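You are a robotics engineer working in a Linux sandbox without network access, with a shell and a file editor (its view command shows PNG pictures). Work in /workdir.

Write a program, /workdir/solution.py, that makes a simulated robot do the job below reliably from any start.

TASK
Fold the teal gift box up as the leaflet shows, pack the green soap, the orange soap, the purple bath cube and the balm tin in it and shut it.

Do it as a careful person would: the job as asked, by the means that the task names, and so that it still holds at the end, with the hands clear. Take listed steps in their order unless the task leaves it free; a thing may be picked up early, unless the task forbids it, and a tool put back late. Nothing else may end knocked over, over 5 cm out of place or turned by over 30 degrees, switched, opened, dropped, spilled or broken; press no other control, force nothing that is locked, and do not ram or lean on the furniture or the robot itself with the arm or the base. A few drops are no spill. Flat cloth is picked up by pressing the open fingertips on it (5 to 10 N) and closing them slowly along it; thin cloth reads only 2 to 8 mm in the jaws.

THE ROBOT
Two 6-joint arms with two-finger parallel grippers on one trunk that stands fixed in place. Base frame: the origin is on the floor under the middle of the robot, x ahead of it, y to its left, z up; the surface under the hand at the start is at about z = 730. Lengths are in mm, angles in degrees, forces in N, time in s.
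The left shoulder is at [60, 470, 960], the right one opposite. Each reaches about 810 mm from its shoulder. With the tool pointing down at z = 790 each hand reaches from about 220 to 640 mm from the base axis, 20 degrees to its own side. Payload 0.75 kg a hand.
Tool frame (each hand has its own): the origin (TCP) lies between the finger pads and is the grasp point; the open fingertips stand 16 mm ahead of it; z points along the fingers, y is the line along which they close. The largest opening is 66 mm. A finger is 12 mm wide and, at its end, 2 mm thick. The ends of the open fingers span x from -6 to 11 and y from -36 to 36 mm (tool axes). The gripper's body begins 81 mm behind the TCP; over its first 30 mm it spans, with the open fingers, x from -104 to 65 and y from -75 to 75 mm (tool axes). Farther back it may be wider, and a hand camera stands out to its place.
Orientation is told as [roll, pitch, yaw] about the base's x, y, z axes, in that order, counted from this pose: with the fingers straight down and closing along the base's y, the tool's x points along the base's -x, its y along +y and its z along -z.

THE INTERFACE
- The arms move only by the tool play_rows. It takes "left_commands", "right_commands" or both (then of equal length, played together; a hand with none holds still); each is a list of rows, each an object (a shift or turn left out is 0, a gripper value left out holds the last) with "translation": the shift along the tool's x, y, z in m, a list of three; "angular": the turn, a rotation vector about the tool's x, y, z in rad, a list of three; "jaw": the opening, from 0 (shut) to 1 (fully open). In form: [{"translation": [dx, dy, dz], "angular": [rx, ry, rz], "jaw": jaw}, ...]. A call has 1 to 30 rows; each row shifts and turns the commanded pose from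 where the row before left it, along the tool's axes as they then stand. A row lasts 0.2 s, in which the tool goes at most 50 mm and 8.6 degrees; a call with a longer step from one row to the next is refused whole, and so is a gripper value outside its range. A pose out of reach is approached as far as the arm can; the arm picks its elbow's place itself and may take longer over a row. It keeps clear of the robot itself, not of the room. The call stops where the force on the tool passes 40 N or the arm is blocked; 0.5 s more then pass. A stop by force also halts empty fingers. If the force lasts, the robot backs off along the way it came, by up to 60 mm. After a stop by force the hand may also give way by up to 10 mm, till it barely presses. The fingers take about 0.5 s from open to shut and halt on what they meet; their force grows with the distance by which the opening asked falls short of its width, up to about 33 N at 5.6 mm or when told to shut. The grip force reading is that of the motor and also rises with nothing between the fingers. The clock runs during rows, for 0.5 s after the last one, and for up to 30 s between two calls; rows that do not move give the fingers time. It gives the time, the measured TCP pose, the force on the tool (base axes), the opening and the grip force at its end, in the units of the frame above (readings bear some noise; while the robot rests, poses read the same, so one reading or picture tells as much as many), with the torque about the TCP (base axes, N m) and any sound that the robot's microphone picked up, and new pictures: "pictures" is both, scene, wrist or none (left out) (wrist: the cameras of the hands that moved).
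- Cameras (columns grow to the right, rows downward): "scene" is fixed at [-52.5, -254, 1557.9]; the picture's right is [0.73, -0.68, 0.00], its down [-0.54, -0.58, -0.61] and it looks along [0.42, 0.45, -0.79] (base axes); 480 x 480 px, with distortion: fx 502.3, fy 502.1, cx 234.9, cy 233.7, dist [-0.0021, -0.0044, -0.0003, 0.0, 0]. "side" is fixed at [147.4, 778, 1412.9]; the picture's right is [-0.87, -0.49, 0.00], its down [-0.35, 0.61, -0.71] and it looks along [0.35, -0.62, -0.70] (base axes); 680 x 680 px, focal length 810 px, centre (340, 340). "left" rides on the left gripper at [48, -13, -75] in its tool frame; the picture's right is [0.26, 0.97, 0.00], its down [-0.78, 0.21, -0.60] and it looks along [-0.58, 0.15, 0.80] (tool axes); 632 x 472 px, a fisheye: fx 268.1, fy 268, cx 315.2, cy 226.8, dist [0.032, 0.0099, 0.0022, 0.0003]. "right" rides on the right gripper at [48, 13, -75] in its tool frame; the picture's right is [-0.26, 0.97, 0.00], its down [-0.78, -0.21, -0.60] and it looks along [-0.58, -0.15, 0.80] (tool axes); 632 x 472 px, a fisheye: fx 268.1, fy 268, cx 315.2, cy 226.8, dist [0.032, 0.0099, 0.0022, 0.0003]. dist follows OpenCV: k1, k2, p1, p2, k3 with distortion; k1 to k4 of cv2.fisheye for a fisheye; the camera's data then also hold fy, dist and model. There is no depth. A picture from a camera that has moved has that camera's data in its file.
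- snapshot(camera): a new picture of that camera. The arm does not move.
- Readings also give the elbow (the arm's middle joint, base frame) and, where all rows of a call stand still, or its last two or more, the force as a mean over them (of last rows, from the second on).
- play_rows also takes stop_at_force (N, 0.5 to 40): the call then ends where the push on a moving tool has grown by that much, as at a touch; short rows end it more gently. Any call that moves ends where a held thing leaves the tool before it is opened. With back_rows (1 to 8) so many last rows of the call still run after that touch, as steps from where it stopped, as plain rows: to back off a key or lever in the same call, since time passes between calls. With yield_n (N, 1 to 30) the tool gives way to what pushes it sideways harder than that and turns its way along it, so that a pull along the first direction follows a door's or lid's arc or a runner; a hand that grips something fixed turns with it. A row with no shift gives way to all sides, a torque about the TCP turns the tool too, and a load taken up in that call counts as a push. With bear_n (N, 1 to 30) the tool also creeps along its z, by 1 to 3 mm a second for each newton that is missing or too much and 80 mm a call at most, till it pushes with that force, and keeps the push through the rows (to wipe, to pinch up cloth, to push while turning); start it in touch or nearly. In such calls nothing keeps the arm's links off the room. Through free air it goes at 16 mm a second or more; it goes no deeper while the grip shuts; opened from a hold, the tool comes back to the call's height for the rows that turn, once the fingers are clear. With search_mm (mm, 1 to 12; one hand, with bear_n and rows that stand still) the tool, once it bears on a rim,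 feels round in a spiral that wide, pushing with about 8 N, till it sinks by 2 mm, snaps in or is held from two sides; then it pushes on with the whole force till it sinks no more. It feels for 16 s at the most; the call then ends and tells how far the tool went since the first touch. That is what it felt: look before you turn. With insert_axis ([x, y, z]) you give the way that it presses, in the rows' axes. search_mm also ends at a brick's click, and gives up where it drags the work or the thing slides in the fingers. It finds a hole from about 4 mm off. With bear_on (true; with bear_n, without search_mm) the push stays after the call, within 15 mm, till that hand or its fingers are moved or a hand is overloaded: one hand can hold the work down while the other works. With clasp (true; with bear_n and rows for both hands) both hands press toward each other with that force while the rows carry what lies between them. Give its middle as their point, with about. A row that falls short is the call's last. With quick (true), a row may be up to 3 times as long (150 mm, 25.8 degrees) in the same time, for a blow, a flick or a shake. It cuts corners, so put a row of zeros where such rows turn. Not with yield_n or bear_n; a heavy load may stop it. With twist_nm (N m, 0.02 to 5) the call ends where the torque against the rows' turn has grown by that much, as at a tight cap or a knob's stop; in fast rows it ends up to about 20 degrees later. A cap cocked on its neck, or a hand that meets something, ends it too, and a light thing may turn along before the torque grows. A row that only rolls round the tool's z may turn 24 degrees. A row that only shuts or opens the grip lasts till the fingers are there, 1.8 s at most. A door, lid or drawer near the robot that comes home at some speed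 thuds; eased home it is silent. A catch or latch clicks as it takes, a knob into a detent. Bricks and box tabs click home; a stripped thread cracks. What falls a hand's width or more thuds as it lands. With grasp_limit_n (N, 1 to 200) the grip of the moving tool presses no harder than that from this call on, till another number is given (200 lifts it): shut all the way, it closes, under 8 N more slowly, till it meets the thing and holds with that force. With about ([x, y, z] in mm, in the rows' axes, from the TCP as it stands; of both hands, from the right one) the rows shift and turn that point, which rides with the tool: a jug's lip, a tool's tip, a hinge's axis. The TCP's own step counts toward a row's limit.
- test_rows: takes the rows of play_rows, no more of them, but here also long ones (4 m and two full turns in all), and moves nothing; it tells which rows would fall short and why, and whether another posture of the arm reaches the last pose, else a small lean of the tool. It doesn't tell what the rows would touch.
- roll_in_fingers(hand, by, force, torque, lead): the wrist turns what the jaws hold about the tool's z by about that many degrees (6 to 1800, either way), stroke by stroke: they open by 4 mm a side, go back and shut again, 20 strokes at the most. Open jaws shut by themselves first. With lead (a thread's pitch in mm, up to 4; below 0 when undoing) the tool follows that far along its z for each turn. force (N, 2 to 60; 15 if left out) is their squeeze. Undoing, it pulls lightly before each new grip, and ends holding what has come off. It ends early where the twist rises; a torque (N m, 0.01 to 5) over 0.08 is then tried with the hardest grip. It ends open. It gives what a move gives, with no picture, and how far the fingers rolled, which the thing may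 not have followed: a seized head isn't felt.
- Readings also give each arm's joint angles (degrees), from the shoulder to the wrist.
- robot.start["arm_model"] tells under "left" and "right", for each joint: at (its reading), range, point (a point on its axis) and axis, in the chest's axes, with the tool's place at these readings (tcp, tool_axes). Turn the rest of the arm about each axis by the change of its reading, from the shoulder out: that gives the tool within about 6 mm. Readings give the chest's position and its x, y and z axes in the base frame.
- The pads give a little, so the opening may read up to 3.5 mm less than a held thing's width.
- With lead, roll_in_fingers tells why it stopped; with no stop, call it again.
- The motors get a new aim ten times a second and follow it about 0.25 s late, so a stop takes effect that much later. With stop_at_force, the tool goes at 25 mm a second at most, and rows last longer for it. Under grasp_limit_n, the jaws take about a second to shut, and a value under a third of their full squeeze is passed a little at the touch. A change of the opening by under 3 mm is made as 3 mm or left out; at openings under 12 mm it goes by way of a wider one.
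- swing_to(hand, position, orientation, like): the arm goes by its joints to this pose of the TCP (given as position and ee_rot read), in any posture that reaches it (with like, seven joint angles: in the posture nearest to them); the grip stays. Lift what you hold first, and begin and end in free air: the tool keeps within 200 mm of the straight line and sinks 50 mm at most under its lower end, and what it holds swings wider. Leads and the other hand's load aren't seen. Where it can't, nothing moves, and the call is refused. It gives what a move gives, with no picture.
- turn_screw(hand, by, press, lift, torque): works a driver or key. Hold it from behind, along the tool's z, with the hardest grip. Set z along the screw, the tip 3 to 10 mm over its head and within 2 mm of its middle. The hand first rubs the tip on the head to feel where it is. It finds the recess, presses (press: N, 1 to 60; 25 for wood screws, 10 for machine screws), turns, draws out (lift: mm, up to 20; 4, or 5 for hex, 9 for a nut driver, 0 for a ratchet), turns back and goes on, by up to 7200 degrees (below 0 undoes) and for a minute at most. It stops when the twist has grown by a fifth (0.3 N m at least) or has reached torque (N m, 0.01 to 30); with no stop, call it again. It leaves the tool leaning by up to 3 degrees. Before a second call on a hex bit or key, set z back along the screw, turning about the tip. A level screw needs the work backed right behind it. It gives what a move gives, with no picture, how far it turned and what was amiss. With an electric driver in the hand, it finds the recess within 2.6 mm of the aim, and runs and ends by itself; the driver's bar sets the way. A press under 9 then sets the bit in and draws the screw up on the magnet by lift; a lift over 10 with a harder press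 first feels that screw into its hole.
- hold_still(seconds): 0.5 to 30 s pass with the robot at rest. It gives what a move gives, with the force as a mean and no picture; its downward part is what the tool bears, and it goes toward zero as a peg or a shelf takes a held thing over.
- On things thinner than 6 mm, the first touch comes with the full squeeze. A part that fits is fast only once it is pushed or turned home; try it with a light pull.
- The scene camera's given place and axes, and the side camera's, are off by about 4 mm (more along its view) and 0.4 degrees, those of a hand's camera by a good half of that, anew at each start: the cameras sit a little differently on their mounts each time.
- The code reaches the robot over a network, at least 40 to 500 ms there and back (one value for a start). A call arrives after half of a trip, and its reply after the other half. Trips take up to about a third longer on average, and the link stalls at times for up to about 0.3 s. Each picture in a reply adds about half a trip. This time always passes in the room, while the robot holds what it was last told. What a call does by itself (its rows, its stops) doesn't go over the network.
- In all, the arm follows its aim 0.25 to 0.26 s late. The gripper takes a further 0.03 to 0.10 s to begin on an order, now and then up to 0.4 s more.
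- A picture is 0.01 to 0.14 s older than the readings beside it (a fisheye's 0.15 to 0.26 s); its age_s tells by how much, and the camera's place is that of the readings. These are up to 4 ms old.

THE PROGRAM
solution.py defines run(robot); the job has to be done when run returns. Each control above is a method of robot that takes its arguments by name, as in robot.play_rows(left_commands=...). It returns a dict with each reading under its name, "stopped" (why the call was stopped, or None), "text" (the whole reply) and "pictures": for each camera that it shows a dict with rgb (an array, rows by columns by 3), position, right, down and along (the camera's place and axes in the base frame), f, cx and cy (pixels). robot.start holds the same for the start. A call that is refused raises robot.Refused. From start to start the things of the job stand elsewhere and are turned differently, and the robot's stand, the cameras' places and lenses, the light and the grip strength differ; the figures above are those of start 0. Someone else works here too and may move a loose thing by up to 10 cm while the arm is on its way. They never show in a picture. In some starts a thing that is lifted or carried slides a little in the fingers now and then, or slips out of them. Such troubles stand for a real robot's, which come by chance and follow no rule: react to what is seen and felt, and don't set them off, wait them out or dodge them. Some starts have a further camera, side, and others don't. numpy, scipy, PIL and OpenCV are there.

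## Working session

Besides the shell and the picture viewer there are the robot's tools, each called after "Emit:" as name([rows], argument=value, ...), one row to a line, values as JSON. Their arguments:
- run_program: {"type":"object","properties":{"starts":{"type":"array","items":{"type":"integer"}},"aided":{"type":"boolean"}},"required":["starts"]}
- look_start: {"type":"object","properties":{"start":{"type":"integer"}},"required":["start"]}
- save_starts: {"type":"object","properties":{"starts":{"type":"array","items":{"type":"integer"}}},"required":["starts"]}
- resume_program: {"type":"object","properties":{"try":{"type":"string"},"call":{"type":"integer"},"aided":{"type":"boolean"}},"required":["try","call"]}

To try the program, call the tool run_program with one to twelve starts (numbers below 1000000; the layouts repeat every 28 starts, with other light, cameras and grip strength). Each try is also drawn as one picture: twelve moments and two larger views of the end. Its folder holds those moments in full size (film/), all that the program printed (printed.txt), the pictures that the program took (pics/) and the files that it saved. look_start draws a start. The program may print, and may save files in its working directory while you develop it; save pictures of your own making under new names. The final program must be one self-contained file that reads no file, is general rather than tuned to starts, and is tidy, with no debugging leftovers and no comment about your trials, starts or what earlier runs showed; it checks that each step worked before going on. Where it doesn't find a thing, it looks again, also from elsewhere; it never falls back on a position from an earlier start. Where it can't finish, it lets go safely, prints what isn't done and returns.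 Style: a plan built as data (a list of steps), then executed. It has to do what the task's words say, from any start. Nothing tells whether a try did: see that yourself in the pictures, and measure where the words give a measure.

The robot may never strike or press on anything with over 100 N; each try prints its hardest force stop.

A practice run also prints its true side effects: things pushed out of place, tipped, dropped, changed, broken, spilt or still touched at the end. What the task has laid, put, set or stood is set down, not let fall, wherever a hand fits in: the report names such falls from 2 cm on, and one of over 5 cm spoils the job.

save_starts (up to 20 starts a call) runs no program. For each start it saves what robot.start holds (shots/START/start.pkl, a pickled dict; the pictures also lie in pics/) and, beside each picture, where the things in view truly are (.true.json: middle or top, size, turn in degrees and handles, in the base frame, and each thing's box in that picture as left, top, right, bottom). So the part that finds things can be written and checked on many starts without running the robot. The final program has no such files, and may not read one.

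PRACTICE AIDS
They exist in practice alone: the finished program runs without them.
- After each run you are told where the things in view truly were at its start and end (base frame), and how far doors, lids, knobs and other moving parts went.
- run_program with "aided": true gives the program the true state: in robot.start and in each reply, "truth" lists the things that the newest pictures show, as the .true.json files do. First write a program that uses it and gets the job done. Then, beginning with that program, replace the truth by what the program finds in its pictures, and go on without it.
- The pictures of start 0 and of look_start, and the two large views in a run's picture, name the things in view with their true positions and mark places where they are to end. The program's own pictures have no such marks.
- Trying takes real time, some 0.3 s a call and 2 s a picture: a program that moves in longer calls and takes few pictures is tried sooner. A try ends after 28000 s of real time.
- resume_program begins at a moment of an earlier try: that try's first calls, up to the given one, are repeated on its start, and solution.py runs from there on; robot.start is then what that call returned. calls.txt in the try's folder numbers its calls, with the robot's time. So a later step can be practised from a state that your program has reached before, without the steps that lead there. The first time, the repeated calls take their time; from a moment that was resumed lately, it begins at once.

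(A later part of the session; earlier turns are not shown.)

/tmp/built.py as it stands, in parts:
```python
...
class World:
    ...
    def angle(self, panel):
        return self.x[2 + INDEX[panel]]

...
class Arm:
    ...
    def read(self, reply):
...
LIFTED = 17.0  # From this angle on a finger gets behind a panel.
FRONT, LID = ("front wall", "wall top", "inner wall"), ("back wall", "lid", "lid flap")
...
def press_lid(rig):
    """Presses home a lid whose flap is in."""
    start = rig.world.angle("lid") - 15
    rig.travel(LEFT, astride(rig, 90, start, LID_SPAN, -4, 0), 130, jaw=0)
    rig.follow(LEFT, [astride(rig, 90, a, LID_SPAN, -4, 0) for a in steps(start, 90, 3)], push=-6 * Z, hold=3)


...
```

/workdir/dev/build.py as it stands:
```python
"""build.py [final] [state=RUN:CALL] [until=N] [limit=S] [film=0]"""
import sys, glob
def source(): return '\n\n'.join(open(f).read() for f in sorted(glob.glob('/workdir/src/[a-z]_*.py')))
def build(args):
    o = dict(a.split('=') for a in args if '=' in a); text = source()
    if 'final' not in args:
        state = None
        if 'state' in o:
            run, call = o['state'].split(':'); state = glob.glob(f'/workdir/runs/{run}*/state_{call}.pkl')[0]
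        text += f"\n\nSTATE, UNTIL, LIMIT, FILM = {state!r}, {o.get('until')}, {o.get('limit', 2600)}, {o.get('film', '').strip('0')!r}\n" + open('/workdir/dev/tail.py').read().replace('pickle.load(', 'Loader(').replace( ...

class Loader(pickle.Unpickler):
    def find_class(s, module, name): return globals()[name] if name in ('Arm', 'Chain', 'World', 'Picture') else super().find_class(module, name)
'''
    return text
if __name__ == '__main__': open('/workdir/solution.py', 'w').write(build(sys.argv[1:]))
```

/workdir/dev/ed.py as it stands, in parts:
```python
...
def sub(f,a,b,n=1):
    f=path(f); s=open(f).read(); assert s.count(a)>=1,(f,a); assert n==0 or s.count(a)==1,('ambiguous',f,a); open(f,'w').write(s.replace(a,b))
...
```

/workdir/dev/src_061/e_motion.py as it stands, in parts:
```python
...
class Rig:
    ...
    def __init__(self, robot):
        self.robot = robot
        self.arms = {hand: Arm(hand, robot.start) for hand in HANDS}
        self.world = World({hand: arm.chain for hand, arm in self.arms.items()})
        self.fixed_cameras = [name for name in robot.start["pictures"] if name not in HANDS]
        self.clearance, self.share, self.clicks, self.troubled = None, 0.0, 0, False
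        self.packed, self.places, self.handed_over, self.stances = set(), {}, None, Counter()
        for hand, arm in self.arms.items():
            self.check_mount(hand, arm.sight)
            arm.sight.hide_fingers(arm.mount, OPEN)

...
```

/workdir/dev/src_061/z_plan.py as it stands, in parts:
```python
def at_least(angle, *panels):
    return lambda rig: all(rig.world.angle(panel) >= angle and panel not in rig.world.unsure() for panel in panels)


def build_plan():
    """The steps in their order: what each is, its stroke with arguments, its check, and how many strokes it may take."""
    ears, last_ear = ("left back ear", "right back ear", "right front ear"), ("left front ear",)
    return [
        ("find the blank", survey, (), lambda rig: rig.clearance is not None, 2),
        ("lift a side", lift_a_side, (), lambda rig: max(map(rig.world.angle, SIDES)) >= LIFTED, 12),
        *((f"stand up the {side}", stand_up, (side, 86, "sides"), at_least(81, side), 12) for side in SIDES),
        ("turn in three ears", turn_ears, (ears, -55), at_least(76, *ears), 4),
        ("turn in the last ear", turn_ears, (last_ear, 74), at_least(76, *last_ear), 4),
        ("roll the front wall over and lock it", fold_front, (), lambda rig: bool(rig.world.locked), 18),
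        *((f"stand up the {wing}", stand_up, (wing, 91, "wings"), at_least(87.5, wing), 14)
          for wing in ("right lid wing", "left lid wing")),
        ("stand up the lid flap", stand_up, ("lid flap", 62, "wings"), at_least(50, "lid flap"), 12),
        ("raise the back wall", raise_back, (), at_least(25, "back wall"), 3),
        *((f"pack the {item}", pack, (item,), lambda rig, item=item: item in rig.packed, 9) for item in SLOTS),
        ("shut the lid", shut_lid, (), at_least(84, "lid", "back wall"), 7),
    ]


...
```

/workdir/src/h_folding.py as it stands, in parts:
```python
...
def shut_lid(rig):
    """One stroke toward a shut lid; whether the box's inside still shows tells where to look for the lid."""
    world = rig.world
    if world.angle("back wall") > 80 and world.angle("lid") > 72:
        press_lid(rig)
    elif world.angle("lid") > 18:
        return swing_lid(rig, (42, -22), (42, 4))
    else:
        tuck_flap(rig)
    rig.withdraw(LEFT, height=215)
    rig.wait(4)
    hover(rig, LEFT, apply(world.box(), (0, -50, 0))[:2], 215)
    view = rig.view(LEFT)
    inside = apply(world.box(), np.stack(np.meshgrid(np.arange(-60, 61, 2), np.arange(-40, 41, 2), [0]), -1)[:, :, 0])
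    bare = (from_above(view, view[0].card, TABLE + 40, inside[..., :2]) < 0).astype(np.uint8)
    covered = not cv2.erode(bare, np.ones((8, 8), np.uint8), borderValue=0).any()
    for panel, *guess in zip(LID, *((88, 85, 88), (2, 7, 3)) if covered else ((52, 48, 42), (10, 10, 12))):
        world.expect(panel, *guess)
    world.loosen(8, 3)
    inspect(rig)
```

```bash
cd /workdir; cat dev/ed.py; cat dev/tail.py; python3 - <<'E'
exec(open('dev/ed.py').read())
sub('h', '''    if world.angle("back wall") > 80 and world.angle("lid") > 72:
        press_lid(rig)''', '''    if rig.covered or world.angle("back wall") > 80 and world.angle("lid") > 72:
        press_lid(rig)''')
sub('h', '''    covered = not cv2.erode(bare, np.ones((8, 8), np.uint8), borderValue=0).any()
    for panel, *guess in zip(LID, *((88, 85, 88), (2, 7, 3)) if covered else ((52, 48, 42), (10, 10, 12))):''',
'''    rig.covered = not cv2.erode(bare, np.ones((8, 8), np.uint8), borderValue=0).any()
    for panel, *guess in zip(LID, *((88, 85, 88), (2, 7, 3)) if rig.covered else ((52, 48, 42), (10, 10, 12))):''')
sub('e', 'self.clearance, self.share, self.clicks, self.troubled = None, 0.0, 0, False', 'self.clearance, self.share, self.clicks, self.troubled, self.covered = None, 0.0, 0, False, False')
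sub('z', 'lambda rig: bool(rig.world.locked), 18)', 'lambda rig: bool(rig.world.locked), 26)')
sub('z', '>= LIFTED, 12)', '>= LIFTED, 16)')
sub('z', 'at_least(81, side), 12)', 'at_least(81, side), 16)')
sub('z', 'at_least(87.5, wing), 14)', 'at_least(87.5, wing), 18)')
sub('z', 'at_least(50, "lid flap"), 12)', 'at_least(50, "lid flap"), 16)')
E
sed -n 5,25p src/z_plan.py
```

```text
import glob
def path(k): return glob.glob(f'/workdir/src/{k}_*.py')[0] if len(k)==1 else k
def sub(f,a,b,n=1):
    f=path(f); s=open(f).read(); assert s.count(a)>=1,(f,a); assert n==0 or s.count(a)==1,('ambiguous',f,a); open(f,'w').write(s.replace(a,b))
def redo(f,name,text):
    """replace a top-level function or a method"""
    import re
    f=path(f); s=open(f).read(); m=re.search(rf'^( *)def {name}\(',s,re.M); ind=m[1]
    e=re.search(rf'\n\n+(?={ind}(def|class) |[^ \n])',s[m.end():]); end=m.end()+e.start() if e else len(s)-1
    open(f,'w').write(s[:m.start()]+text.strip('\n')+s[end:])


# ---- development harness ----
import pickle, sys, os, traceback
import types
sys.modules['built'] = types.ModuleType('built')
Picture.__getstate__ = lambda s: {k: (v.astype(np.float16) if k in ('card', 'bright') else v) for k, v in s.__dict__.items() if k not in ('rgb', 'cyan')}
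Picture.__setstate__ = lambda s, d: s.__dict__.update({k: (v.astype(np.float32) if k in ('card', 'bright') else v) for k, v in d.items()})
for _c in (Arm, Chain, World, Picture): _c.__module__ = 'built'; setattr(sys.modules['built'], _c.__name__, _c)
np.set_printoptions(precision=1, suppress=True, linewidth=250)
SHORT = {n: ''.join(w[0] for w in n.split()) for n in NAMES}; SHORT.update({'lid': 'lid', 'lid flap': 'flap'})
PLUMBING = {'cross', 'call', 'play', 'follow', 'move', 'stay', 'picture', 'view', 'look', 'note', 'where', '<lambda>', '<listcomp>', 'carry_out', 'execute', 'run', '<module>', 'wrapped', 'dev_carry_out'}


FILMED = FILM.split(',') if isinstance(FILM, str) else []


def where():
    f, out = sys._getframe(), []
    while f and f.f_code.co_name != 'run':
        if f.f_code.co_name not in PLUMBING: out.append((f.f_code.co_name, f.f_lineno))
        f = f.f_back
    return '>'.join(n for n, _ in out[::-1][-3:]) + (f':{out[0][1]}' if out else '')


def rel(g, T):
    M = inverse(g.world.box()) @ T
    return f"{M[:3,3].round(0).astype(int)}{Rotation.from_matrix(M[:3,:3]@DOWN[:3,:3].T).as_euler('xyz',degrees=True).round(0).astype(int)}"


class Dev(Rig):
    def __init__(s, robot, state=None):
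        s.trace = open('trace.txt', 'w', buffering=1); s.seen = []; s.robot = robot
        if state:
            s.__dict__.update(pickle.load(open(state, 'rb'))); s.note('resumed', state); return
        s.calls = 0; s.true = {}; s.fresh = {}; s.time = 0; s.step = 0; s.offset = None
        Rig.__init__(s, robot); s.take(robot.start)

    def note(s, *a): print(s.calls, f't{s.time:.0f}', *a, file=s.trace)

    def take(s, l):
        s.fresh = {}
        for t in l.get('truth') or []:
            if t['name'] == 'teal gift box': s.fresh['box'] = (t['centre'], t['yaw'], t['tilt'])
            elif 'now' in t: s.fresh[t['name'][14:]] = t['now']
            elif 'centre' in t and 'yaw' in t: s.fresh[t['name']] = (t['centre'], t['yaw'], t['tilt'])
        s.true.update(s.fresh)

    def believed(s):
        w = s.world
        return ' '.join(f"{SHORT[n]}={w.angle(n):.0f}" + (f"/{s.fresh[n]:.0f}" if n in s.fresh and abs(s.fresh[n] - w.angle(n)) > 1.5 else '') + (f"~{w.spread(n):.0f}" if w.spread(n) > 2.5 else '')
                        for n in NAMES[1:] if (abs(w.angle(n)) > 2 or abs(s.fresh.get(n, 0)) > 2) and not (n in w.locked and abs(s.fresh.get(n, 90) - 90) < 8)) + " @%.0f %.0f %.0f" % (*w.x[:2], wrap(w.x[2]))

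    def call(s, control, **k):
        l = Rig.call(s, control, **k); s.calls += 1; s.time = l.get('time', s.time) or s.time
        if l.get('pictures'): s.take(l); s.shot = list(l['pictures'].values())[0]
        odd = {k: v for k, v in l.items() if 'reach' in k or 'short' in k or 'sound' in k or 'heard' in k}
        for h, a in s.arms.items():
            if h + '_commands' in k:
                R = s.world.box()[:3, :3]
                s.note(h[0].upper(), where(), len(k[h + '_commands']), rel(s, s.tip(h)), f"e{((s.tip(h)-s.goal(h))[:3,3]@R).round(0).astype(int)} F{(a.force@R).round(0).astype(int)} w{a.width}",
                       *(['!!', str(l['stopped'])[:110], odd] if l.get('stopped') or odd else []))
        if FILM and (control == 'hold_still' and 'shut_lid' in where() or control == 'play_rows' and where().split(':')[0].split('>')[-1] in FILMED):
            s.call('snapshot', camera=s.fixed_cameras[-1])
            s.note('   film', where(), ' '.join(f'{SHORT[n]}={s.fresh[n]:.0f}' for n in NAMES[1:] if abs(s.fresh.get(n, 0)) > 2 and abs(s.fresh[n] - 89) > 3), s.fresh.get('box'))
        return l

    def picture(s, hand):
        p = Rig.picture(s, hand); a = s.arms[hand]
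        s.seen.append(dict(call=s.calls, hand=hand, q=a.q.copy(), mount=a.mount, data={k: v for k, v in s.shot.items() if k != 'rgb'}, x=s.world.x.copy(), cov=s.world.cov.copy(),
                           looks=dict(s.world.looks), true=dict(s.true), fresh=dict(s.fresh), width=a.width, where=where()))
        return p

    def look(s, hand, earlier=None):
        arm, w = s.arms[hand], s.world; picture = s.picture(hand); before = w.x[:3].copy()
        s.share = share = w.observe(hand, arm.q, arm.mount, picture, earlier); s.seen[-1].update(post=w.x.copy(), share=share); text = ''
        if 'box' in s.fresh:
            c, yaw, tilt = s.fresh['box']; d = w.x[:3] - (c[0], c[1], yaw); d[2] = wrap(d[2]); text = f' err{d}' + (f' TILT{tilt}' if tilt > 1 else '')
            wrong = [n for n in NAMES[1:] if n in s.fresh and n not in FRONT[1:] and abs(s.fresh[n] - w.angle(n)) > 6 + 2 * w.spread(n)]
            if share >= FOUND and (wrong or s.offset is not None and norm((d - s.offset) * (1, 1, 2)) > 7): text += ' MISS'
            if share >= FOUND: s.offset = d if s.offset is None else .7 * s.offset + .3 * d
        s.note('   look', hand[0], where(), f'{share:.2f}', 'LOST' if share < FOUND else '', s.believed(), f'moved{w.x[:3]-before}' + text)
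        return (picture, s.tip(hand) @ arm.mount) if share >= FOUND else None

    def save(s):
        pickle.dump({k: v for k, v in s.__dict__.items() if k not in ('robot', 'seen', 'trace', 'shot')}, open(f'state_{s.calls}.pkl', 'wb'))

    def dump(s): pickle.dump((s.world.chains, s.seen), open('seen.pkl', 'wb'))


def run(robot):
    g = Dev(robot, STATE if robot.start.get('time', 0) > 1 else None); plan = build_plan()

    def wrap_stroke(number, name, stroke):
        def wrapped(rig, *a):
            rig.step = number; rig.save(); rig.dump(); rig.note('##', name, '|', rig.believed())
            if rig.time > LIMIT: raise SystemExit
            try: stroke(rig, *a)
            except (Failed, robot.Refused) as e: rig.note('FAILED', repr(e), [f.name + ':' + str(f.lineno) for f in traceback.extract_tb(e.__traceback__)][1:]); raise
        return wrapped
    try: execute(g, [(name, wrap_stroke(i, name, stroke), *rest) for i, (name, stroke, *rest) in enumerate(plan)][g.step:UNTIL])
    except SystemExit: print('time limit')
    except Exception: print(traceback.format_exc()[-900:])
    finally: g.note('## end', g.believed()); g.step = UNTIL or g.step; g.save(); g.dump()
def build_plan():
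    """The steps in their order: what each is, its stroke with arguments, its check, and how many strokes it may take."""
    ears, last_ear = ("left back ear", "right back ear", "right front ear"), ("left front ear",)
    return [
        ("find the blank", survey, (), lambda rig: rig.clearance is not None, 2),
        ("lift a side", lift_a_side, (), lambda rig: max(map(rig.world.angle, SIDES)) >= LIFTED, 16),
        *((f"stand up the {side}", stand_up, (side, 86, "sides"), at_least(81, side), 16) for side in SIDES),
        ("turn in three ears", turn_ears, (ears, -55), at_least(76, *ears), 4),
        ("turn in the last ear", turn_ears, (last_ear, 74), at_least(76, *last_ear), 4),
        ("roll the front wall over and lock it", fold_front, (), lambda rig: bool(rig.world.locked), 26),
        *((f"stand up the {wing}", stand_up, (wing, 91, "wings"), at_least(87.5, wing), 18)
          for wing in ("right lid wing", "left lid wing")),
        ("stand up the lid flap", stand_up, ("lid flap", 62, "wings"), at_least(50, "lid flap"), 16),
        ("raise the back wall", raise_back, (), at_least(25, "back wall"), 3),
        *((f"pack the {item}", pack, (item,), lambda rig, item=item: item in rig.packed, 9) for item in SLOTS),
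        ("shut the lid", shut_lid, (), at_least(84, "lid", "back wall"), 7),
    ]


def let_go(rig):
    """Opens any jaws that are down at the work and lifts them clear; a hand that holds the work down goes last."""
```

```bash
cd /workdir; cp -r src dev/src_062; python3 dev/build.py; python3 -c "import ast;ast.parse(open('solution.py').read())"; tail -c 300 solution.py; grep -n "STATE, UNTIL" solution.py
```

```text
raceback.format_exc()[-900:])
    finally: g.note('## end', g.believed()); g.step = UNTIL or g.step; g.save(); g.dump()


class Loader(pickle.Unpickler):
    def find_class(s, module, name): return globals()[name] if name in ('Arm', 'Chain', 'World', 'Picture') else super().find_class(module, name)
2086:STATE, UNTIL, LIMIT, FILM = None, None, 2600, ''
```

Emit:
run_program(starts=[31,33,34,35,36,37,38,39,40,41,42,44], aided=true)

```text
start 31: the program ran to its end; ended at 1368 s after 678 calls; force stops 0; side effects: none; picture: runs/062_start31/film.png
truly, at the start (base frame, mm): teal gift box middle [521.0, 242.0, 731.0], turned -36.0 degrees; green soap middle [391.0, -132.0, 747.0], turned 86.0 degrees; teal gift box inside top [522.0, 243.0, 732.0], turned -36.0 degrees; orange soap middle [486.0, -58.0, 747.0], turned 79.0 degrees; purple bath cube middle [403.0, -47.0, 747.0], turned 88.0 degrees; balm tin middle [475.0, -143.0, 747.0], turned 82.0 degrees; bamboo soap board middle [439.0, -95.0, 734.0], turned 82.0 degrees; teal gift box inner wall middle [435.0, 125.0, 731.0], turned to 0.0 degrees (shut 90.0, open 0.0); teal gift box wall top middle [453.0, 148.0, 731.0], turned to 0.0 degrees (shut 90.0, open 0.0); teal gift box left front ear middle [375.0, 242.0, 731.0], turned to -0.0 degrees (shut 90.0, open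 0.0); teal gift box front wall middle [470.0, 172.0, 731.0], turned to -0.0 degrees (shut 90.0, open 0.0); teal gift box left side middle [426.0, 312.0, 731.0], turned to -0.0 degrees (shut 90.0, open 0.0); teal gift box right front ear middle [565.0, 103.0, 731.0], turned to -0.0 degrees (shut 90.0, open 0.0); teal gift box right side middle [616.0, 172.0, 731.0], turned to -0.0 degrees (shut 90.0, open 0.0); teal gift box left back ear middle [477.0, 381.0, 731.0], turned to 0.0 degrees (shut 90.0, open 0.0); teal gift box back wall middle [572.0, 312.0, 731.0], turned to -0.0 degrees (shut 90.0, open 0.0)
truly, at the end (base frame, mm): teal gift box middle [350.0, 189.0, 731.0], turned 0.0 degrees; teal gift box inside top [350.0, 191.0, 732.0], turned 0.0 degrees; orange soap middle [381.0, 170.0, 741.0], turned 92.0 degrees; purple bath cube middle [318.0, 222.0, 741.0], turned -90.0 degrees; balm tin middle [380.0, 225.0, 741.0], turned 142.0 degrees; teal gift box wall top middle [350.0, 132.0, 785.0], turned to 94.7 degrees (shut 90.0, open 0.0); teal gift box left lid wing middle [262.0, 192.0, 764.0], turned to 90.0 degrees (shut 90.0, open 0.0); teal gift box lid middle [350.0, 195.0, 784.0], turned to 93.2 degrees (shut 90.0, open 0.0); teal gift box left front ear middle [288.0, 132.0, 758.0], turned to 89.6 degrees (shut 90.0, open 0.0); teal gift box left side middle [259.0, 189.0, 758.0], turned to 89.8 degrees (shut 90.0, open 0.0); teal gift box lid flap middle [350.0, 138.0, 760.0], turned to 86.7 degrees (shut 90.0, open 0.0); teal gift box inner wall middle [350.0, 135.0, 758.0], turned to 84.5 degrees (shut 90.0, open 0.0); teal gift box front wall middle [350.0, 130.0, 758.0], turned to 89.5 degrees (shut 90.0, open 0.0); teal gift box left back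 ear middle [287.0, 247.0, 758.0], turned to 89.5 degrees (shut 90.0, open 0.0); teal gift box back wall middle [350.0, 250.0, 758.0], turned to 87.8 degrees (shut 90.0, open 0.0); teal gift box right back ear middle [412.0, 247.0, 758.0], turned to 89.5 degrees (shut 90.0, open 0.0)
truly, parts that move: teal gift box inner wall turns from 90 (shut) to 0 (open) degrees: 0 at the start, 0 to 138.3 on the way, 84.5 at the end; teal gift box wall top turns from 90 (shut) to 0 (open) degrees: 0 at the start, -2.4 to 97 on the way, 94.7 at the end; teal gift box left front ear turns from 90 (shut) to 0 (open) degrees: -0 at the start, -11.8 to 148.6 on the way, 89.6 at the end; teal gift box front wall turns from 90 (shut) to 0 (open) degrees: -0 at the start, -3.5 to 90.5 on the way, 89.5 at the end; teal gift box left side turns from 90 (shut) to 0 (open) degrees: -0 at the start, -0 to 146.6 on the way, 89.8 at the end; teal gift box right front ear turns from 90 (shut) to 0 (open) degrees: -0 at the start, -13.4 to 149.5 on the way, 89.6 at the end; teal gift box right side turns from 90 (shut) to 0 (open) degrees: -0 at the start, -0 to 147.4 on the way, 89.7 at the end; teal gift box left back ear turns from 90 (shut) to 0 (open) degrees: 0 at the start, -12 to 151.1 on the way, 89.5 at the end
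The box is folded, packed and shut.

start 33: the program ran to its end; ended at 1589 s after 714 calls; force stops 0; side effects: none; picture: runs/062_start33/film.png
truly, at the start (base frame, mm): teal gift box middle [371.0, 217.0, 731.0], turned 169.0 degrees; green soap middle [381.0, -214.0, 747.0], turned 107.0 degrees; teal gift box inside top [371.0, 216.0, 732.0], turned 169.0 degrees; orange soap middle [443.0, -111.0, 747.0], turned 100.0 degrees; purple bath cube middle [361.0, -130.0, 747.0], turned 109.0 degrees; balm tin middle [462.0, -195.0, 747.0], turned 103.0 degrees; teal gift box lid middle [339.0, 51.0, 731.0], turned to -0.0 degrees (shut 90.0, open 0.0); teal gift box back wall middle [355.0, 132.0, 731.0], turned to -0.0 degrees (shut 90.0, open 0.0); bamboo soap board middle [412.0, -163.0, 734.0], turned 103.0 degrees; teal gift box lid flap middle [323.0, -27.0, 731.0], turned to -0.0 degrees (shut 90.0, open 0.0); teal gift box right lid wing middle [233.0, 68.0, 731.0], turned to 0.0 degrees (shut 90.0, open 0.0); teal gift box left lid wing middle [444.0, 27.0, 731.0], turned to 0.0 degrees (shut 90.0, open 0.0); teal gift box right back ear middle [239.0, 155.0, 731.0], turned to 0.0 degrees (shut 90.0, open 0.0); teal gift box left back ear middle [470.0, 110.0, 731.0], turned to 0.0 degrees (shut 90.0, open 0.0); teal gift box right side middle [255.0, 240.0, 731.0], turned to -0.0 degrees (shut 90.0, open 0.0); teal gift box left side middle [487.0, 194.0, 731.0], turned to -0.0 degrees (shut 90.0, open 0.0)
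truly, at the end (base frame, mm): teal gift box middle [340.0, 189.0, 731.0], turned 1.0 degrees; teal gift box inside top [340.0, 190.0, 732.0], turned 1.0 degrees; teal gift box back wall middle [339.0, 249.0, 758.0], turned to 87.8 degrees (shut 90.0, open 0.0); teal gift box lid middle [340.0, 194.0, 784.0], turned to 93.6 degrees (shut 90.0, open 0.0); teal gift box left lid wing middle [253.0, 189.0, 763.0], turned to 91.0 degrees (shut 90.0, open 0.0); teal gift box left side middle [249.0, 186.0, 758.0], turned to 89.6 degrees (shut 90.0, open 0.0); teal gift box wall top middle [342.0, 131.0, 785.0], turned to 89.7 degrees (shut 90.0, open 0.0); teal gift box right lid wing middle [428.0, 194.0, 764.0], turned to 88.1 degrees (shut 90.0, open 0.0); teal gift box lid flap middle [341.0, 137.0, 759.0], turned to 86.3 degrees (shut 90.0, open 0.0); teal gift box inner wall middle [341.0, 134.0, 758.0], turned to 89.6 degrees (shut 90.0, open 0.0); teal gift box left front ear middle [280.0, 130.0, 758.0], turned to 89.6 degrees (shut 90.0, open 0.0); teal gift box right side middle [431.0, 191.0, 758.0], turned to 89.8 degrees (shut 90.0, open 0.0); teal gift box front wall middle [342.0, 129.0, 758.0], turned to 89.5 degrees (shut 90.0, open 0.0); teal gift box right front ear middle [403.0, 133.0, 758.0], turned to 89.6 degrees (shut 90.0, open 0.0); bamboo soap board middle [412.0, -162.0, 734.0], turned 103.0 degrees; gift box leaflet middle [722.0, 194.0, 863.0], turned -106.0 degrees
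truly, parts that move: teal gift box lid turns from 90 (shut) to 0 (open) degrees: -0 at the start, -6.8 to 93.6 on the way, 93.6 at the end; teal gift box back wall turns from 90 (shut) to 0 (open) degrees: -0 at the start, -2.3 to 87.8 on the way, 87.8 at the end; teal gift box lid flap turns from 90 (shut) to 0 (open) degrees: -0 at the start, -0 to 110.1 on the way, 86.3 at the end; teal gift box right lid wing turns from 90 (shut) to 0 (open) degrees: 0 at the start, 0 to 148 on the way, 88.1 at the end; teal gift box left lid wing turns from 90 (shut) to 0 (open) degrees: 0 at the start, 0 to 155.6 on the way, 91 at the end; teal gift box right back ear turns from 90 (shut) to 0 (open) degrees: 0 at the start, -12.6 to 149.1 on the way, 89.5 at the end; teal gift box left back ear turns from 90 (shut) to 0 (open) degrees: 0 at the start, -8 to 151.9 on the way, 89.5 at the end; teal gift box right side turns from 90 (shut) to 0 (open) degrees: -0 at the start, -0 to 146.9 on the way, 89.8 at the end
roll the front wall over and lock it: the right hand is held off its place
pack the orange soap: the orange soap isn't where it was
The box is folded, packed and shut.

start 34: the program ran to its end; ended at 1563 s after 706 calls; force stops 0; side effects: none; picture: runs/062_start34/film.png
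truly, at the start (base frame, mm): teal gift box middle [325.0, 149.0, 731.0], turned -97.0 degrees; green soap middle [378.0, -237.0, 747.0], turned -139.0 degrees; teal gift box inside top [327.0, 149.0, 732.0], turned -97.0 degrees; orange soap middle [259.0, -222.0, 747.0], turned -146.0 degrees; purple bath cube middle [309.0, -289.0, 747.0], turned -137.0 degrees; balm tin middle [327.0, -170.0, 747.0], turned -143.0 degrees; teal gift box right side middle [310.0, 32.0, 731.0], turned to -0.0 degrees (shut 90.0, open 0.0); teal gift box right back ear middle [395.0, 21.0, 731.0], turned to 0.0 degrees (shut 90.0, open 0.0); teal gift box back wall middle [411.0, 138.0, 731.0], turned to -0.0 degrees (shut 90.0, open 0.0); bamboo soap board middle [318.0, -229.0, 734.0], turned -143.0 degrees; teal gift box right front ear middle [224.0, 43.0, 731.0], turned to -0.0 degrees (shut 90.0, open 0.0); teal gift box right lid wing middle [483.0, 20.0, 731.0], turned to 0.0 degrees (shut 90.0, open 0.0); teal gift box front wall middle [239.0, 160.0, 731.0], turned to -0.0 degrees (shut 90.0, open 0.0); teal gift box lid middle [494.0, 127.0, 731.0], turned to -0.0 degrees (shut 90.0, open 0.0); teal gift box wall top middle [210.0, 164.0, 731.0], turned to -0.0 degrees (shut 90.0, open 0.0); teal gift box inner wall middle [182.0, 167.0, 731.0], turned to -0.0 degrees (shut 90.0, open 0.0)
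truly, at the end (base frame, mm): teal gift box middle [342.0, 176.0, 731.0], turned -1.0 degrees; green soap middle [314.0, 158.0, 741.0], turned -91.0 degrees; teal gift box inside top [342.0, 177.0, 732.0], turned -1.0 degrees; orange soap middle [370.0, 157.0, 741.0], turned 88.0 degrees; purple bath cube middle [317.0, 212.0, 741.0], turned 90.0 degrees; balm tin middle [375.0, 213.0, 741.0], turned 37.0 degrees; teal gift box wall top middle [342.0, 118.0, 785.0], turned to 93.4 degrees (shut 90.0, open 0.0); teal gift box left lid wing middle [256.0, 180.0, 764.0], turned to 92.9 degrees (shut 90.0, open 0.0); teal gift box lid middle [342.0, 182.0, 784.0], turned to 93.6 degrees (shut 90.0, open 0.0); teal gift box left front ear middle [280.0, 119.0, 758.0], turned to 89.6 degrees (shut 90.0, open 0.0); teal gift box left side middle [251.0, 177.0, 758.0], turned to 89.6 degrees (shut 90.0, open 0.0); teal gift box lid flap middle [342.0, 125.0, 759.0], turned to 86.3 degrees (shut 90.0, open 0.0); teal gift box inner wall middle [342.0, 121.0, 758.0], turned to 85.9 degrees (shut 90.0, open 0.0); teal gift box front wall middle [342.0, 116.0, 758.0], turned to 89.5 degrees (shut 90.0, open 0.0); teal gift box left back ear middle [280.0, 234.0, 758.0], turned to 89.5 degrees (shut 90.0, open 0.0); teal gift box back wall middle [343.0, 237.0, 758.0], turned to 87.8 degrees (shut 90.0, open 0.0)
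truly, parts that move: teal gift box right side turns from 90 (shut) to 0 (open) degrees: -0 at the start, -0 to 147.7 on the way, 89.6 at the end; teal gift box right back ear turns from 90 (shut) to 0 (open) degrees: 0 at the start, -14.4 to 151.6 on the way, 89.5 at the end; teal gift box back wall turns from 90 (shut) to 0 (open) degrees: -0 at the start, -2.7 to 90 on the way, 87.8 at the end; teal gift box right front ear turns from 90 (shut) to 0 (open) degrees: -0 at the start, -14.2 to 146.1 on the way, 89.6 at the end; teal gift box right lid wing turns from 90 (shut) to 0 (open) degrees: 0 at the start, 0 to 148.6 on the way, 88.1 at the end; teal gift box front wall turns from 90 (shut) to 0 (open) degrees: -0 at the start, -4.4 to 90.6 on the way, 89.5 at the end; teal gift box lid turns from 90 (shut) to 0 (open) degrees: -0 at the start, -7.5 to 93.6 on the way, 93.6 at the end; teal gift box wall top turns from 90 (shut) to 0 (open) degrees: -0 at the start, -1.7 to 94.5 on the way, 93.4 at the end
The box is folded, packed and shut.

start 35: the program ran to its end; ended at 1281 s after 628 calls; force stops 0; side effects: none; picture: runs/062_start35/film.png
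truly, at the start (base frame, mm): teal gift box middle [418.0, 128.0, 731.0], turned -15.0 degrees; green soap middle [402.0, -349.0, 747.0], turned 126.0 degrees; teal gift box inside top [419.0, 130.0, 732.0], turned -15.0 degrees; orange soap middle [428.0, -232.0, 747.0], turned 119.0 degrees; purple bath cube middle [357.0, -276.0, 747.0], turned 128.0 degrees; balm tin middle [473.0, -305.0, 747.0], turned 122.0 degrees; teal gift box wall top middle [389.0, 16.0, 731.0], turned to 0.0 degrees (shut 90.0, open 0.0); teal gift box front wall middle [396.0, 44.0, 731.0], turned to -0.0 degrees (shut 90.0, open 0.0); teal gift box inner wall middle [382.0, -12.0, 731.0], turned to 0.0 degrees (shut 90.0, open 0.0); teal gift box left front ear middle [283.0, 74.0, 731.0], turned to -0.0 degrees (shut 90.0, open 0.0); teal gift box left side middle [304.0, 158.0, 731.0], turned to -0.0 degrees (shut 90.0, open 0.0); bamboo soap board middle [415.0, -291.0, 734.0], turned 122.0 degrees; teal gift box right front ear middle [510.0, 15.0, 731.0], turned to -0.0 degrees (shut 90.0, open 0.0); teal gift box right side middle [533.0, 99.0, 731.0], turned to -0.0 degrees (shut 90.0, open 0.0); teal gift box back wall middle [440.0, 212.0, 731.0], turned to -0.0 degrees (shut 90.0, open 0.0); teal gift box left back ear middle [326.0, 241.0, 731.0], turned to 0.0 degrees (shut 90.0, open 0.0)
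truly, at the end (base frame, mm): teal gift box middle [342.0, 184.0, 731.0], turned 0.0 degrees; green soap middle [313.0, 171.0, 741.0], turned 90.0 degrees; teal gift box inside top [342.0, 185.0, 732.0], turned 0.0 degrees; orange soap middle [371.0, 166.0, 741.0], turned -90.0 degrees; purple bath cube middle [311.0, 220.0, 741.0], turned 0.0 degrees; balm tin middle [369.0, 222.0, 741.0], turned 180.0 degrees; teal gift box wall top middle [342.0, 126.0, 785.0], turned to 95.1 degrees (shut 90.0, open 0.0); teal gift box left lid wing middle [254.0, 187.0, 764.0], turned to 88.1 degrees (shut 90.0, open 0.0); teal gift box lid middle [342.0, 189.0, 784.0], turned to 93.5 degrees (shut 90.0, open 0.0); teal gift box left front ear middle [280.0, 126.0, 758.0], turned to 89.6 degrees (shut 90.0, open 0.0); teal gift box left side middle [251.0, 184.0, 758.0], turned to 89.8 degrees (shut 90.0, open 0.0); teal gift box lid flap middle [342.0, 132.0, 759.0], turned to 86.4 degrees (shut 90.0, open 0.0); teal gift box inner wall middle [342.0, 129.0, 758.0], turned to 84.2 degrees (shut 90.0, open 0.0); teal gift box front wall middle [342.0, 124.0, 758.0], turned to 89.5 degrees (shut 90.0, open 0.0); teal gift box left back ear middle [280.0, 241.0, 758.0], turned to 89.5 degrees (shut 90.0, open 0.0); teal gift box back wall middle [342.0, 244.0, 758.0], turned to 87.8 degrees (shut 90.0, open 0.0)
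truly, parts that move: teal gift box wall top turns from 90 (shut) to 0 (open) degrees: 0 at the start, -1.5 to 96.5 on the way, 95.1 at the end; teal gift box front wall turns from 90 (shut) to 0 (open) degrees: -0 at the start, -1.4 to 90.6 on the way, 89.5 at the end; teal gift box inner wall turns from 90 (shut) to 0 (open) degrees: 0 at the start, 0 to 137.5 on the way, 84.2 at the end; teal gift box left front ear turns from 90 (shut) to 0 (open) degrees: -0 at the start, -7.1 to 151.7 on the way, 89.6 at the end; teal gift box left side turns from 90 (shut) to 0 (open) degrees: -0 at the start, -0 to 144.2 on the way, 89.8 at the end; teal gift box right front ear turns from 90 (shut) to 0 (open) degrees: -0 at the start, -12.9 to 147.5 on the way, 89.6 at the end; teal gift box right side turns from 90 (shut) to 0 (open) degrees: -0 at the start, -0 to 147.1 on the way, 89.8 at the end; teal gift box back wall turns from 90 (shut) to 0 (open) degrees: -0 at the start, -2.5 to 90.4 on the way, 87.8 at the end
The box is folded, packed and shut.

start 36: the program ran to its end; ended at 1645 s after 711 calls; force stops 0; side effects: none; picture: runs/062_start36/film.png
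truly, at the start (base frame, mm): teal gift box middle [330.0, 149.0, 731.0], turned -102.0 degrees; green soap middle [440.0, -185.0, 747.0], turned 167.0 degrees; teal gift box inside top [331.0, 148.0, 732.0], turned -102.0 degrees; orange soap middle [382.0, -80.0, 747.0], turned 160.0 degrees; purple bath cube middle [358.0, -161.0, 747.0], turned 169.0 degrees; balm tin middle [464.0, -105.0, 747.0], turned 163.0 degrees; bamboo soap board middle [411.0, -133.0, 734.0], turned 163.0 degrees; teal gift box front wall middle [245.0, 167.0, 731.0], turned to -0.0 degrees (shut 90.0, open 0.0); teal gift box back wall middle [415.0, 131.0, 731.0], turned to -0.0 degrees (shut 90.0, open 0.0); teal gift box wall top middle [217.0, 173.0, 731.0], turned to -0.0 degrees (shut 90.0, open 0.0); teal gift box left side middle [355.0, 264.0, 731.0], turned to -0.0 degrees (shut 90.0, open 0.0); teal gift box right side middle [305.0, 33.0, 731.0], turned to -0.0 degrees (shut 90.0, open 0.0); teal gift box inner wall middle [188.0, 179.0, 731.0], turned to -0.0 degrees (shut 90.0, open 0.0); teal gift box right back ear middle [390.0, 16.0, 731.0], turned to 0.0 degrees (shut 90.0, open 0.0); teal gift box left front ear middle [270.0, 282.0, 731.0], turned to -0.0 degrees (shut 90.0, open 0.0); teal gift box right front ear middle [221.0, 52.0, 731.0], turned to -0.0 degrees (shut 90.0, open 0.0)
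truly, at the end (base frame, mm): teal gift box middle [340.0, 188.0, 731.0], turned 1.0 degrees; green soap middle [311.0, 171.0, 741.0], turned 92.0 degrees; teal gift box inside top [340.0, 189.0, 732.0], turned 1.0 degrees; orange soap middle [374.0, 173.0, 741.0], turned -90.0 degrees; purple bath cube middle [312.0, 223.0, 741.0], turned 90.0 degrees; teal gift box left lid wing middle [252.0, 190.0, 764.0], turned to 88.9 degrees (shut 90.0, open 0.0); teal gift box lid middle [340.0, 193.0, 784.0], turned to 93.0 degrees (shut 90.0, open 0.0); teal gift box left side middle [249.0, 187.0, 758.0], turned to 89.8 degrees (shut 90.0, open 0.0); teal gift box wall top middle [341.0, 130.0, 785.0], turned to 94.3 degrees (shut 90.0, open 0.0); teal gift box left back ear middle [278.0, 244.0, 758.0], turned to 89.5 degrees (shut 90.0, open 0.0); teal gift box lid flap middle [341.0, 136.0, 760.0], turned to 86.9 degrees (shut 90.0, open 0.0); teal gift box inner wall middle [341.0, 133.0, 758.0], turned to 84.9 degrees (shut 90.0, open 0.0); teal gift box front wall middle [341.0, 128.0, 758.0], turned to 89.5 degrees (shut 90.0, open 0.0); teal gift box back wall middle [340.0, 248.0, 758.0], turned to 87.8 degrees (shut 90.0, open 0.0); teal gift box right lid wing middle [427.0, 191.0, 764.0], turned to 90.9 degrees (shut 90.0, open 0.0); teal gift box right side middle [431.0, 188.0, 758.0], turned to 89.8 degrees (shut 90.0, open 0.0)
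truly, parts that move: teal gift box front wall turns from 90 (shut) to 0 (open) degrees: -0 at the start, -3.9 to 90.5 on the way, 89.5 at the end; teal gift box back wall turns from 90 (shut) to 0 (open) degrees: -0 at the start, -2.3 to 90.5 on the way, 87.8 at the end; teal gift box wall top turns from 90 (shut) to 0 (open) degrees: -0 at the start, -2.4 to 98 on the way, 94.3 at the end; teal gift box left side turns from 90 (shut) to 0 (open) degrees: -0 at the start, -0 to 145.8 on the way, 89.8 at the end; teal gift box right side turns from 90 (shut) to 0 (open) degrees: -0 at the start, -0 to 146.8 on the way, 89.8 at the end; teal gift box inner wall turns from 90 (shut) to 0 (open) degrees: -0 at the start, -0 to 136.6 on the way, 84.9 at the end; teal gift box right back ear turns from 90 (shut) to 0 (open) degrees: 0 at the start, -12.5 to 150.5 on the way, 89.5 at the end; teal gift box left front ear turns from 90 (shut) to 0 (open) degrees: -0 at the start, -10.3 to 151.2 on the way, 89.6 at the end
stand up the right side: the jaws didn't shut on the card
stand up the left lid wing: the jaws didn't shut on the card
The box is folded, packed and shut.

start 37: the program ran to its end; ended at 1303 s after 633 calls; force stops 0; side effects: none; picture: runs/062_start37/film.png
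truly, at the start (base frame, mm): teal gift box middle [341.0, 120.0, 731.0], turned -109.0 degrees; green soap middle [403.0, -244.0, 747.0], turned 92.0 degrees; teal gift box inside top [342.0, 120.0, 732.0], turned -109.0 degrees; orange soap middle [490.0, -161.0, 747.0], turned 85.0 degrees; purple bath cube middle [406.0, -158.0, 747.0], turned 94.0 degrees; balm tin middle [487.0, -247.0, 747.0], turned 88.0 degrees; teal gift box right side middle [302.0, 8.0, 731.0], turned to -0.0 degrees (shut 90.0, open 0.0); teal gift box back wall middle [423.0, 91.0, 731.0], turned to -0.0 degrees (shut 90.0, open 0.0); teal gift box right back ear middle [383.0, -20.0, 731.0], turned to 0.0 degrees (shut 90.0, open 0.0); teal gift box front wall middle [259.0, 149.0, 731.0], turned to -0.0 degrees (shut 90.0, open 0.0); teal gift box right front ear middle [221.0, 37.0, 731.0], turned to -0.0 degrees (shut 90.0, open 0.0); teal gift box wall top middle [232.0, 158.0, 731.0], turned to -0.0 degrees (shut 90.0, open 0.0); teal gift box lid middle [501.0, 64.0, 731.0], turned to -0.0 degrees (shut 90.0, open 0.0); teal gift box right lid wing middle [469.0, -39.0, 731.0], turned to 0.0 degrees (shut 90.0, open 0.0); teal gift box left side middle [380.0, 231.0, 731.0], turned to -0.0 degrees (shut 90.0, open 0.0); teal gift box inner wall middle [204.0, 168.0, 731.0], turned to -0.0 degrees (shut 90.0, open 0.0)
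truly, at the end (base frame, mm): teal gift box middle [338.0, 186.0, 731.0], turned 1.0 degrees; green soap middle [309.0, 166.0, 741.0], turned -90.0 degrees; teal gift box inside top [338.0, 187.0, 732.0], turned 1.0 degrees; orange soap middle [373.0, 169.0, 741.0], turned 92.0 degrees; purple bath cube middle [308.0, 222.0, 741.0], turned 1.0 degrees; balm tin middle [370.0, 224.0, 741.0], turned 148.0 degrees; teal gift box left lid wing middle [252.0, 188.0, 764.0], turned to 92.6 degrees (shut 90.0, open 0.0); teal gift box wall top middle [339.0, 129.0, 785.0], turned to 91.1 degrees (shut 90.0, open 0.0); teal gift box left front ear middle [277.0, 128.0, 758.0], turned to 89.6 degrees (shut 90.0, open 0.0); teal gift box lid middle [338.0, 192.0, 784.0], turned to 93.0 degrees (shut 90.0, open 0.0); teal gift box left side middle [247.0, 185.0, 758.0], turned to 89.6 degrees (shut 90.0, open 0.0); teal gift box lid flap middle [339.0, 135.0, 760.0], turned to 86.9 degrees (shut 90.0, open 0.0); teal gift box inner wall middle [339.0, 131.0, 758.0], turned to 88.1 degrees (shut 90.0, open 0.0); teal gift box front wall middle [339.0, 126.0, 758.0], turned to 89.5 degrees (shut 90.0, open 0.0); teal gift box left back ear middle [275.0, 243.0, 758.0], turned to 89.5 degrees (shut 90.0, open 0.0); teal gift box back wall middle [338.0, 247.0, 758.0], turned to 87.8 degrees (shut 90.0, open 0.0)
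truly, parts that move: teal gift box right side turns from 90 (shut) to 0 (open) degrees: -0 at the start, -0 to 147.1 on the way, 89.6 at the end; teal gift box back wall turns from 90 (shut) to 0 (open) degrees: -0 at the start, -2.1 to 90.5 on the way, 87.8 at the end; teal gift box right back ear turns from 90 (shut) to 0 (open) degrees: 0 at the start, -13.2 to 150.9 on the way, 89.5 at the end; teal gift box front wall turns from 90 (shut) to 0 (open) degrees: -0 at the start, -6.1 to 90.6 on the way, 89.5 at the end; teal gift box right front ear turns from 90 (shut) to 0 (open) degrees: -0 at the start, -12.9 to 144.3 on the way, 89.6 at the end; teal gift box wall top turns from 90 (shut) to 0 (open) degrees: -0 at the start, -2.2 to 92.4 on the way, 91.1 at the end; teal gift box lid turns from 90 (shut) to 0 (open) degrees: -0 at the start, -6.5 to 93 on the way, 93 at the end; teal gift box right lid wing turns from 90 (shut) to 0 (open) degrees: 0 at the start, 0 to 159.9 on the way, 90.2 at the end
The box is folded, packed and shut.

start 38: the program ran to its end; ended at 1367 s after 666 calls; force stops 0; side effects: none; picture: runs/062_start38/film.png
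truly, at the start (base frame, mm): teal gift box middle [433.0, 150.0, 731.0], turned 178.0 degrees; green soap middle [415.0, -200.0, 747.0], turned -35.0 degrees; teal gift box inside top [432.0, 149.0, 732.0], turned 178.0 degrees; orange soap middle [430.0, -320.0, 747.0], turned -42.0 degrees; purple bath cube middle [482.0, -254.0, 747.0], turned -33.0 degrees; balm tin middle [363.0, -266.0, 747.0], turned -39.0 degrees; teal gift box right back ear middle [312.0, 68.0, 731.0], turned to 0.0 degrees (shut 90.0, open 0.0); teal gift box right lid wing middle [319.0, -19.0, 731.0], turned to 0.0 degrees (shut 90.0, open 0.0); teal gift box back wall middle [430.0, 63.0, 731.0], turned to -0.0 degrees (shut 90.0, open 0.0); teal gift box lid middle [427.0, -19.0, 731.0], turned to -0.0 degrees (shut 90.0, open 0.0); bamboo soap board middle [422.0, -260.0, 734.0], turned -39.0 degrees; teal gift box right side middle [315.0, 154.0, 731.0], turned to -0.0 degrees (shut 90.0, open 0.0); teal gift box lid flap middle [424.0, -98.0, 731.0], turned to -0.0 degrees (shut 90.0, open 0.0); teal gift box right front ear middle [318.0, 241.0, 731.0], turned to -0.0 degrees (shut 90.0, open 0.0); teal gift box left back ear middle [547.0, 60.0, 731.0], turned to 0.0 degrees (shut 90.0, open 0.0); teal gift box left lid wing middle [534.0, -26.0, 731.0], turned to 0.0 degrees (shut 90.0, open 0.0)
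truly, at the end (base frame, mm): teal gift box middle [341.0, 189.0, 731.0], turned 0.0 degrees; green soap middle [312.0, 179.0, 741.0], turned 89.0 degrees; teal gift box inside top [341.0, 190.0, 732.0], turned 0.0 degrees; orange soap middle [371.0, 168.0, 741.0], turned -91.0 degrees; purple bath cube middle [313.0, 225.0, 741.0], turned -92.0 degrees; balm tin middle [371.0, 226.0, 741.0], turned 169.0 degrees; teal gift box left lid wing middle [253.0, 191.0, 764.0], turned to 88.7 degrees (shut 90.0, open 0.0); teal gift box wall top middle [341.0, 132.0, 785.0], turned to 91.6 degrees (shut 90.0, open 0.0); teal gift box left front ear middle [280.0, 131.0, 758.0], turned to 89.6 degrees (shut 90.0, open 0.0); teal gift box lid middle [341.0, 195.0, 784.0], turned to 93.2 degrees (shut 90.0, open 0.0); teal gift box left side middle [250.0, 188.0, 758.0], turned to 89.6 degrees (shut 90.0, open 0.0); teal gift box lid flap middle [341.0, 138.0, 760.0], turned to 86.6 degrees (shut 90.0, open 0.0); teal gift box inner wall middle [341.0, 134.0, 758.0], turned to 87.7 degrees (shut 90.0, open 0.0); teal gift box front wall middle [341.0, 129.0, 758.0], turned to 89.5 degrees (shut 90.0, open 0.0); teal gift box left back ear middle [278.0, 246.0, 758.0], turned to 89.5 degrees (shut 90.0, open 0.0); teal gift box back wall middle [341.0, 250.0, 758.0], turned to 87.8 degrees (shut 90.0, open 0.0)
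truly, parts that move: teal gift box right back ear turns from 90 (shut) to 0 (open) degrees: 0 at the start, -12.8 to 149.6 on the way, 89.5 at the end; teal gift box right lid wing turns from 90 (shut) to 0 (open) degrees: 0 at the start, 0 to 157 on the way, 89.8 at the end; teal gift box back wall turns from 90 (shut) to 0 (open) degrees: -0 at the start, -2.3 to 90.4 on the way, 87.8 at the end; teal gift box lid turns from 90 (shut) to 0 (open) degrees: -0 at the start, -11 to 93.2 on the way, 93.2 at the end; teal gift box right side turns from 90 (shut) to 0 (open) degrees: -0 at the start, -0 to 146.9 on the way, 89.6 at the end; teal gift box lid flap turns from 90 (shut) to 0 (open) degrees: -0 at the start, -0 to 109.8 on the way, 86.6 at the end; teal gift box right front ear turns from 90 (shut) to 0 (open) degrees: -0 at the start, -12.5 to 151.1 on the way, 89.6 at the end; teal gift box left back ear turns from 90 (shut) to 0 (open) degrees: 0 at the start, -9.9 to 151.6 on the way, 89.5 at the end
The box is folded, packed and shut.

start 39: the program ran to its end; ended at 1385 s after 646 calls; force stops 0; side effects: none; picture: runs/062_start39/film.png
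truly, at the start (base frame, mm): teal gift box middle [409.0, 167.0, 731.0], turned -56.0 degrees; green soap middle [559.0, -174.0, 747.0], turned -132.0 degrees; teal gift box inside top [410.0, 168.0, 732.0], turned -56.0 degrees; orange soap middle [438.0, -174.0, 747.0], turned -139.0 degrees; purple bath cube middle [497.0, -234.0, 747.0], turned -130.0 degrees; balm tin middle [500.0, -114.0, 747.0], turned -136.0 degrees; teal gift box front wall middle [337.0, 119.0, 731.0], turned to -0.0 degrees (shut 90.0, open 0.0); teal gift box wall top middle [312.0, 102.0, 731.0], turned to -0.0 degrees (shut 90.0, open 0.0); teal gift box right side middle [474.0, 69.0, 731.0], turned to -0.0 degrees (shut 90.0, open 0.0); teal gift box back wall middle [481.0, 215.0, 731.0], turned to -0.0 degrees (shut 90.0, open 0.0); teal gift box inner wall middle [288.0, 86.0, 731.0], turned to -0.0 degrees (shut 90.0, open 0.0); teal gift box right front ear middle [402.0, 21.0, 731.0], turned to -0.0 degrees (shut 90.0, open 0.0); teal gift box left side middle [343.0, 265.0, 731.0], turned to -0.0 degrees (shut 90.0, open 0.0); teal gift box left front ear middle [271.0, 217.0, 731.0], turned to -0.0 degrees (shut 90.0, open 0.0); teal gift box right back ear middle [546.0, 117.0, 731.0], turned to 0.0 degrees (shut 90.0, open 0.0); teal gift box left back ear middle [415.0, 313.0, 731.0], turned to 0.0 degrees (shut 90.0, open 0.0)
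truly, at the end (base frame, mm): teal gift box middle [343.0, 186.0, 731.0], turned 1.0 degrees; green soap middle [313.0, 163.0, 741.0], turned -90.0 degrees; teal gift box inside top [342.0, 187.0, 732.0], turned 1.0 degrees; orange soap middle [372.0, 171.0, 741.0], turned -85.0 degrees; purple bath cube middle [312.0, 221.0, 741.0], turned -177.0 degrees; teal gift box left lid wing middle [255.0, 187.0, 764.0], turned to 89.0 degrees (shut 90.0, open 0.0); teal gift box wall top middle [344.0, 128.0, 785.0], turned to 89.2 degrees (shut 90.0, open 0.0); teal gift box lid middle [342.0, 191.0, 784.0], turned to 93.2 degrees (shut 90.0, open 0.0); teal gift box left front ear middle [282.0, 127.0, 758.0], turned to 89.6 degrees (shut 90.0, open 0.0); teal gift box left side middle [251.0, 184.0, 758.0], turned to 89.6 degrees (shut 90.0, open 0.0); teal gift box lid flap middle [344.0, 134.0, 760.0], turned to 86.7 degrees (shut 90.0, open 0.0); teal gift box inner wall middle [344.0, 131.0, 758.0], turned to 90.0 degrees (shut 90.0, open 0.0); teal gift box front wall middle [344.0, 126.0, 758.0], turned to 89.5 degrees (shut 90.0, open 0.0); teal gift box left back ear middle [279.0, 242.0, 758.0], turned to 89.5 degrees (shut 90.0, open 0.0); teal gift box back wall middle [341.0, 246.0, 758.0], turned to 87.8 degrees (shut 90.0, open 0.0); teal gift box right side middle [434.0, 188.0, 758.0], turned to 89.9 degrees (shut 90.0, open 0.0)
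truly, parts that move: teal gift box front wall turns from 90 (shut) to 0 (open) degrees: -0 at the start, -2.6 to 90.5 on the way, 89.5 at the end; teal gift box wall top turns from 90 (shut) to 0 (open) degrees: -0 at the start, -2.6 to 90.8 on the way, 89.2 at the end; teal gift box right side turns from 90 (shut) to 0 (open) degrees: -0 at the start, -0 to 146.9 on the way, 89.9 at the end; teal gift box back wall turns from 90 (shut) to 0 (open) degrees: -0 at the start, -2.3 to 90.4 on the way, 87.8 at the end; teal gift box inner wall turns from 90 (shut) to 0 (open) degrees: -0 at the start, -0 to 137.3 on the way, 90 at the end; teal gift box right front ear turns from 90 (shut) to 0 (open) degrees: -0 at the start, -12.5 to 146.9 on the way, 89.6 at the end; teal gift box left side turns from 90 (shut) to 0 (open) degrees: -0 at the start, -0 to 145.5 on the way, 89.6 at the end; teal gift box left front ear turns from 90 (shut) to 0 (open) degrees: -0 at the start, -9.5 to 152 on the way, 89.6 at the end
The box is folded, packed and shut.

start 40: the program ran to its end; ended at 1653 s after 753 calls; force stops 0; side effects: none; picture: runs/062_start40/film.png
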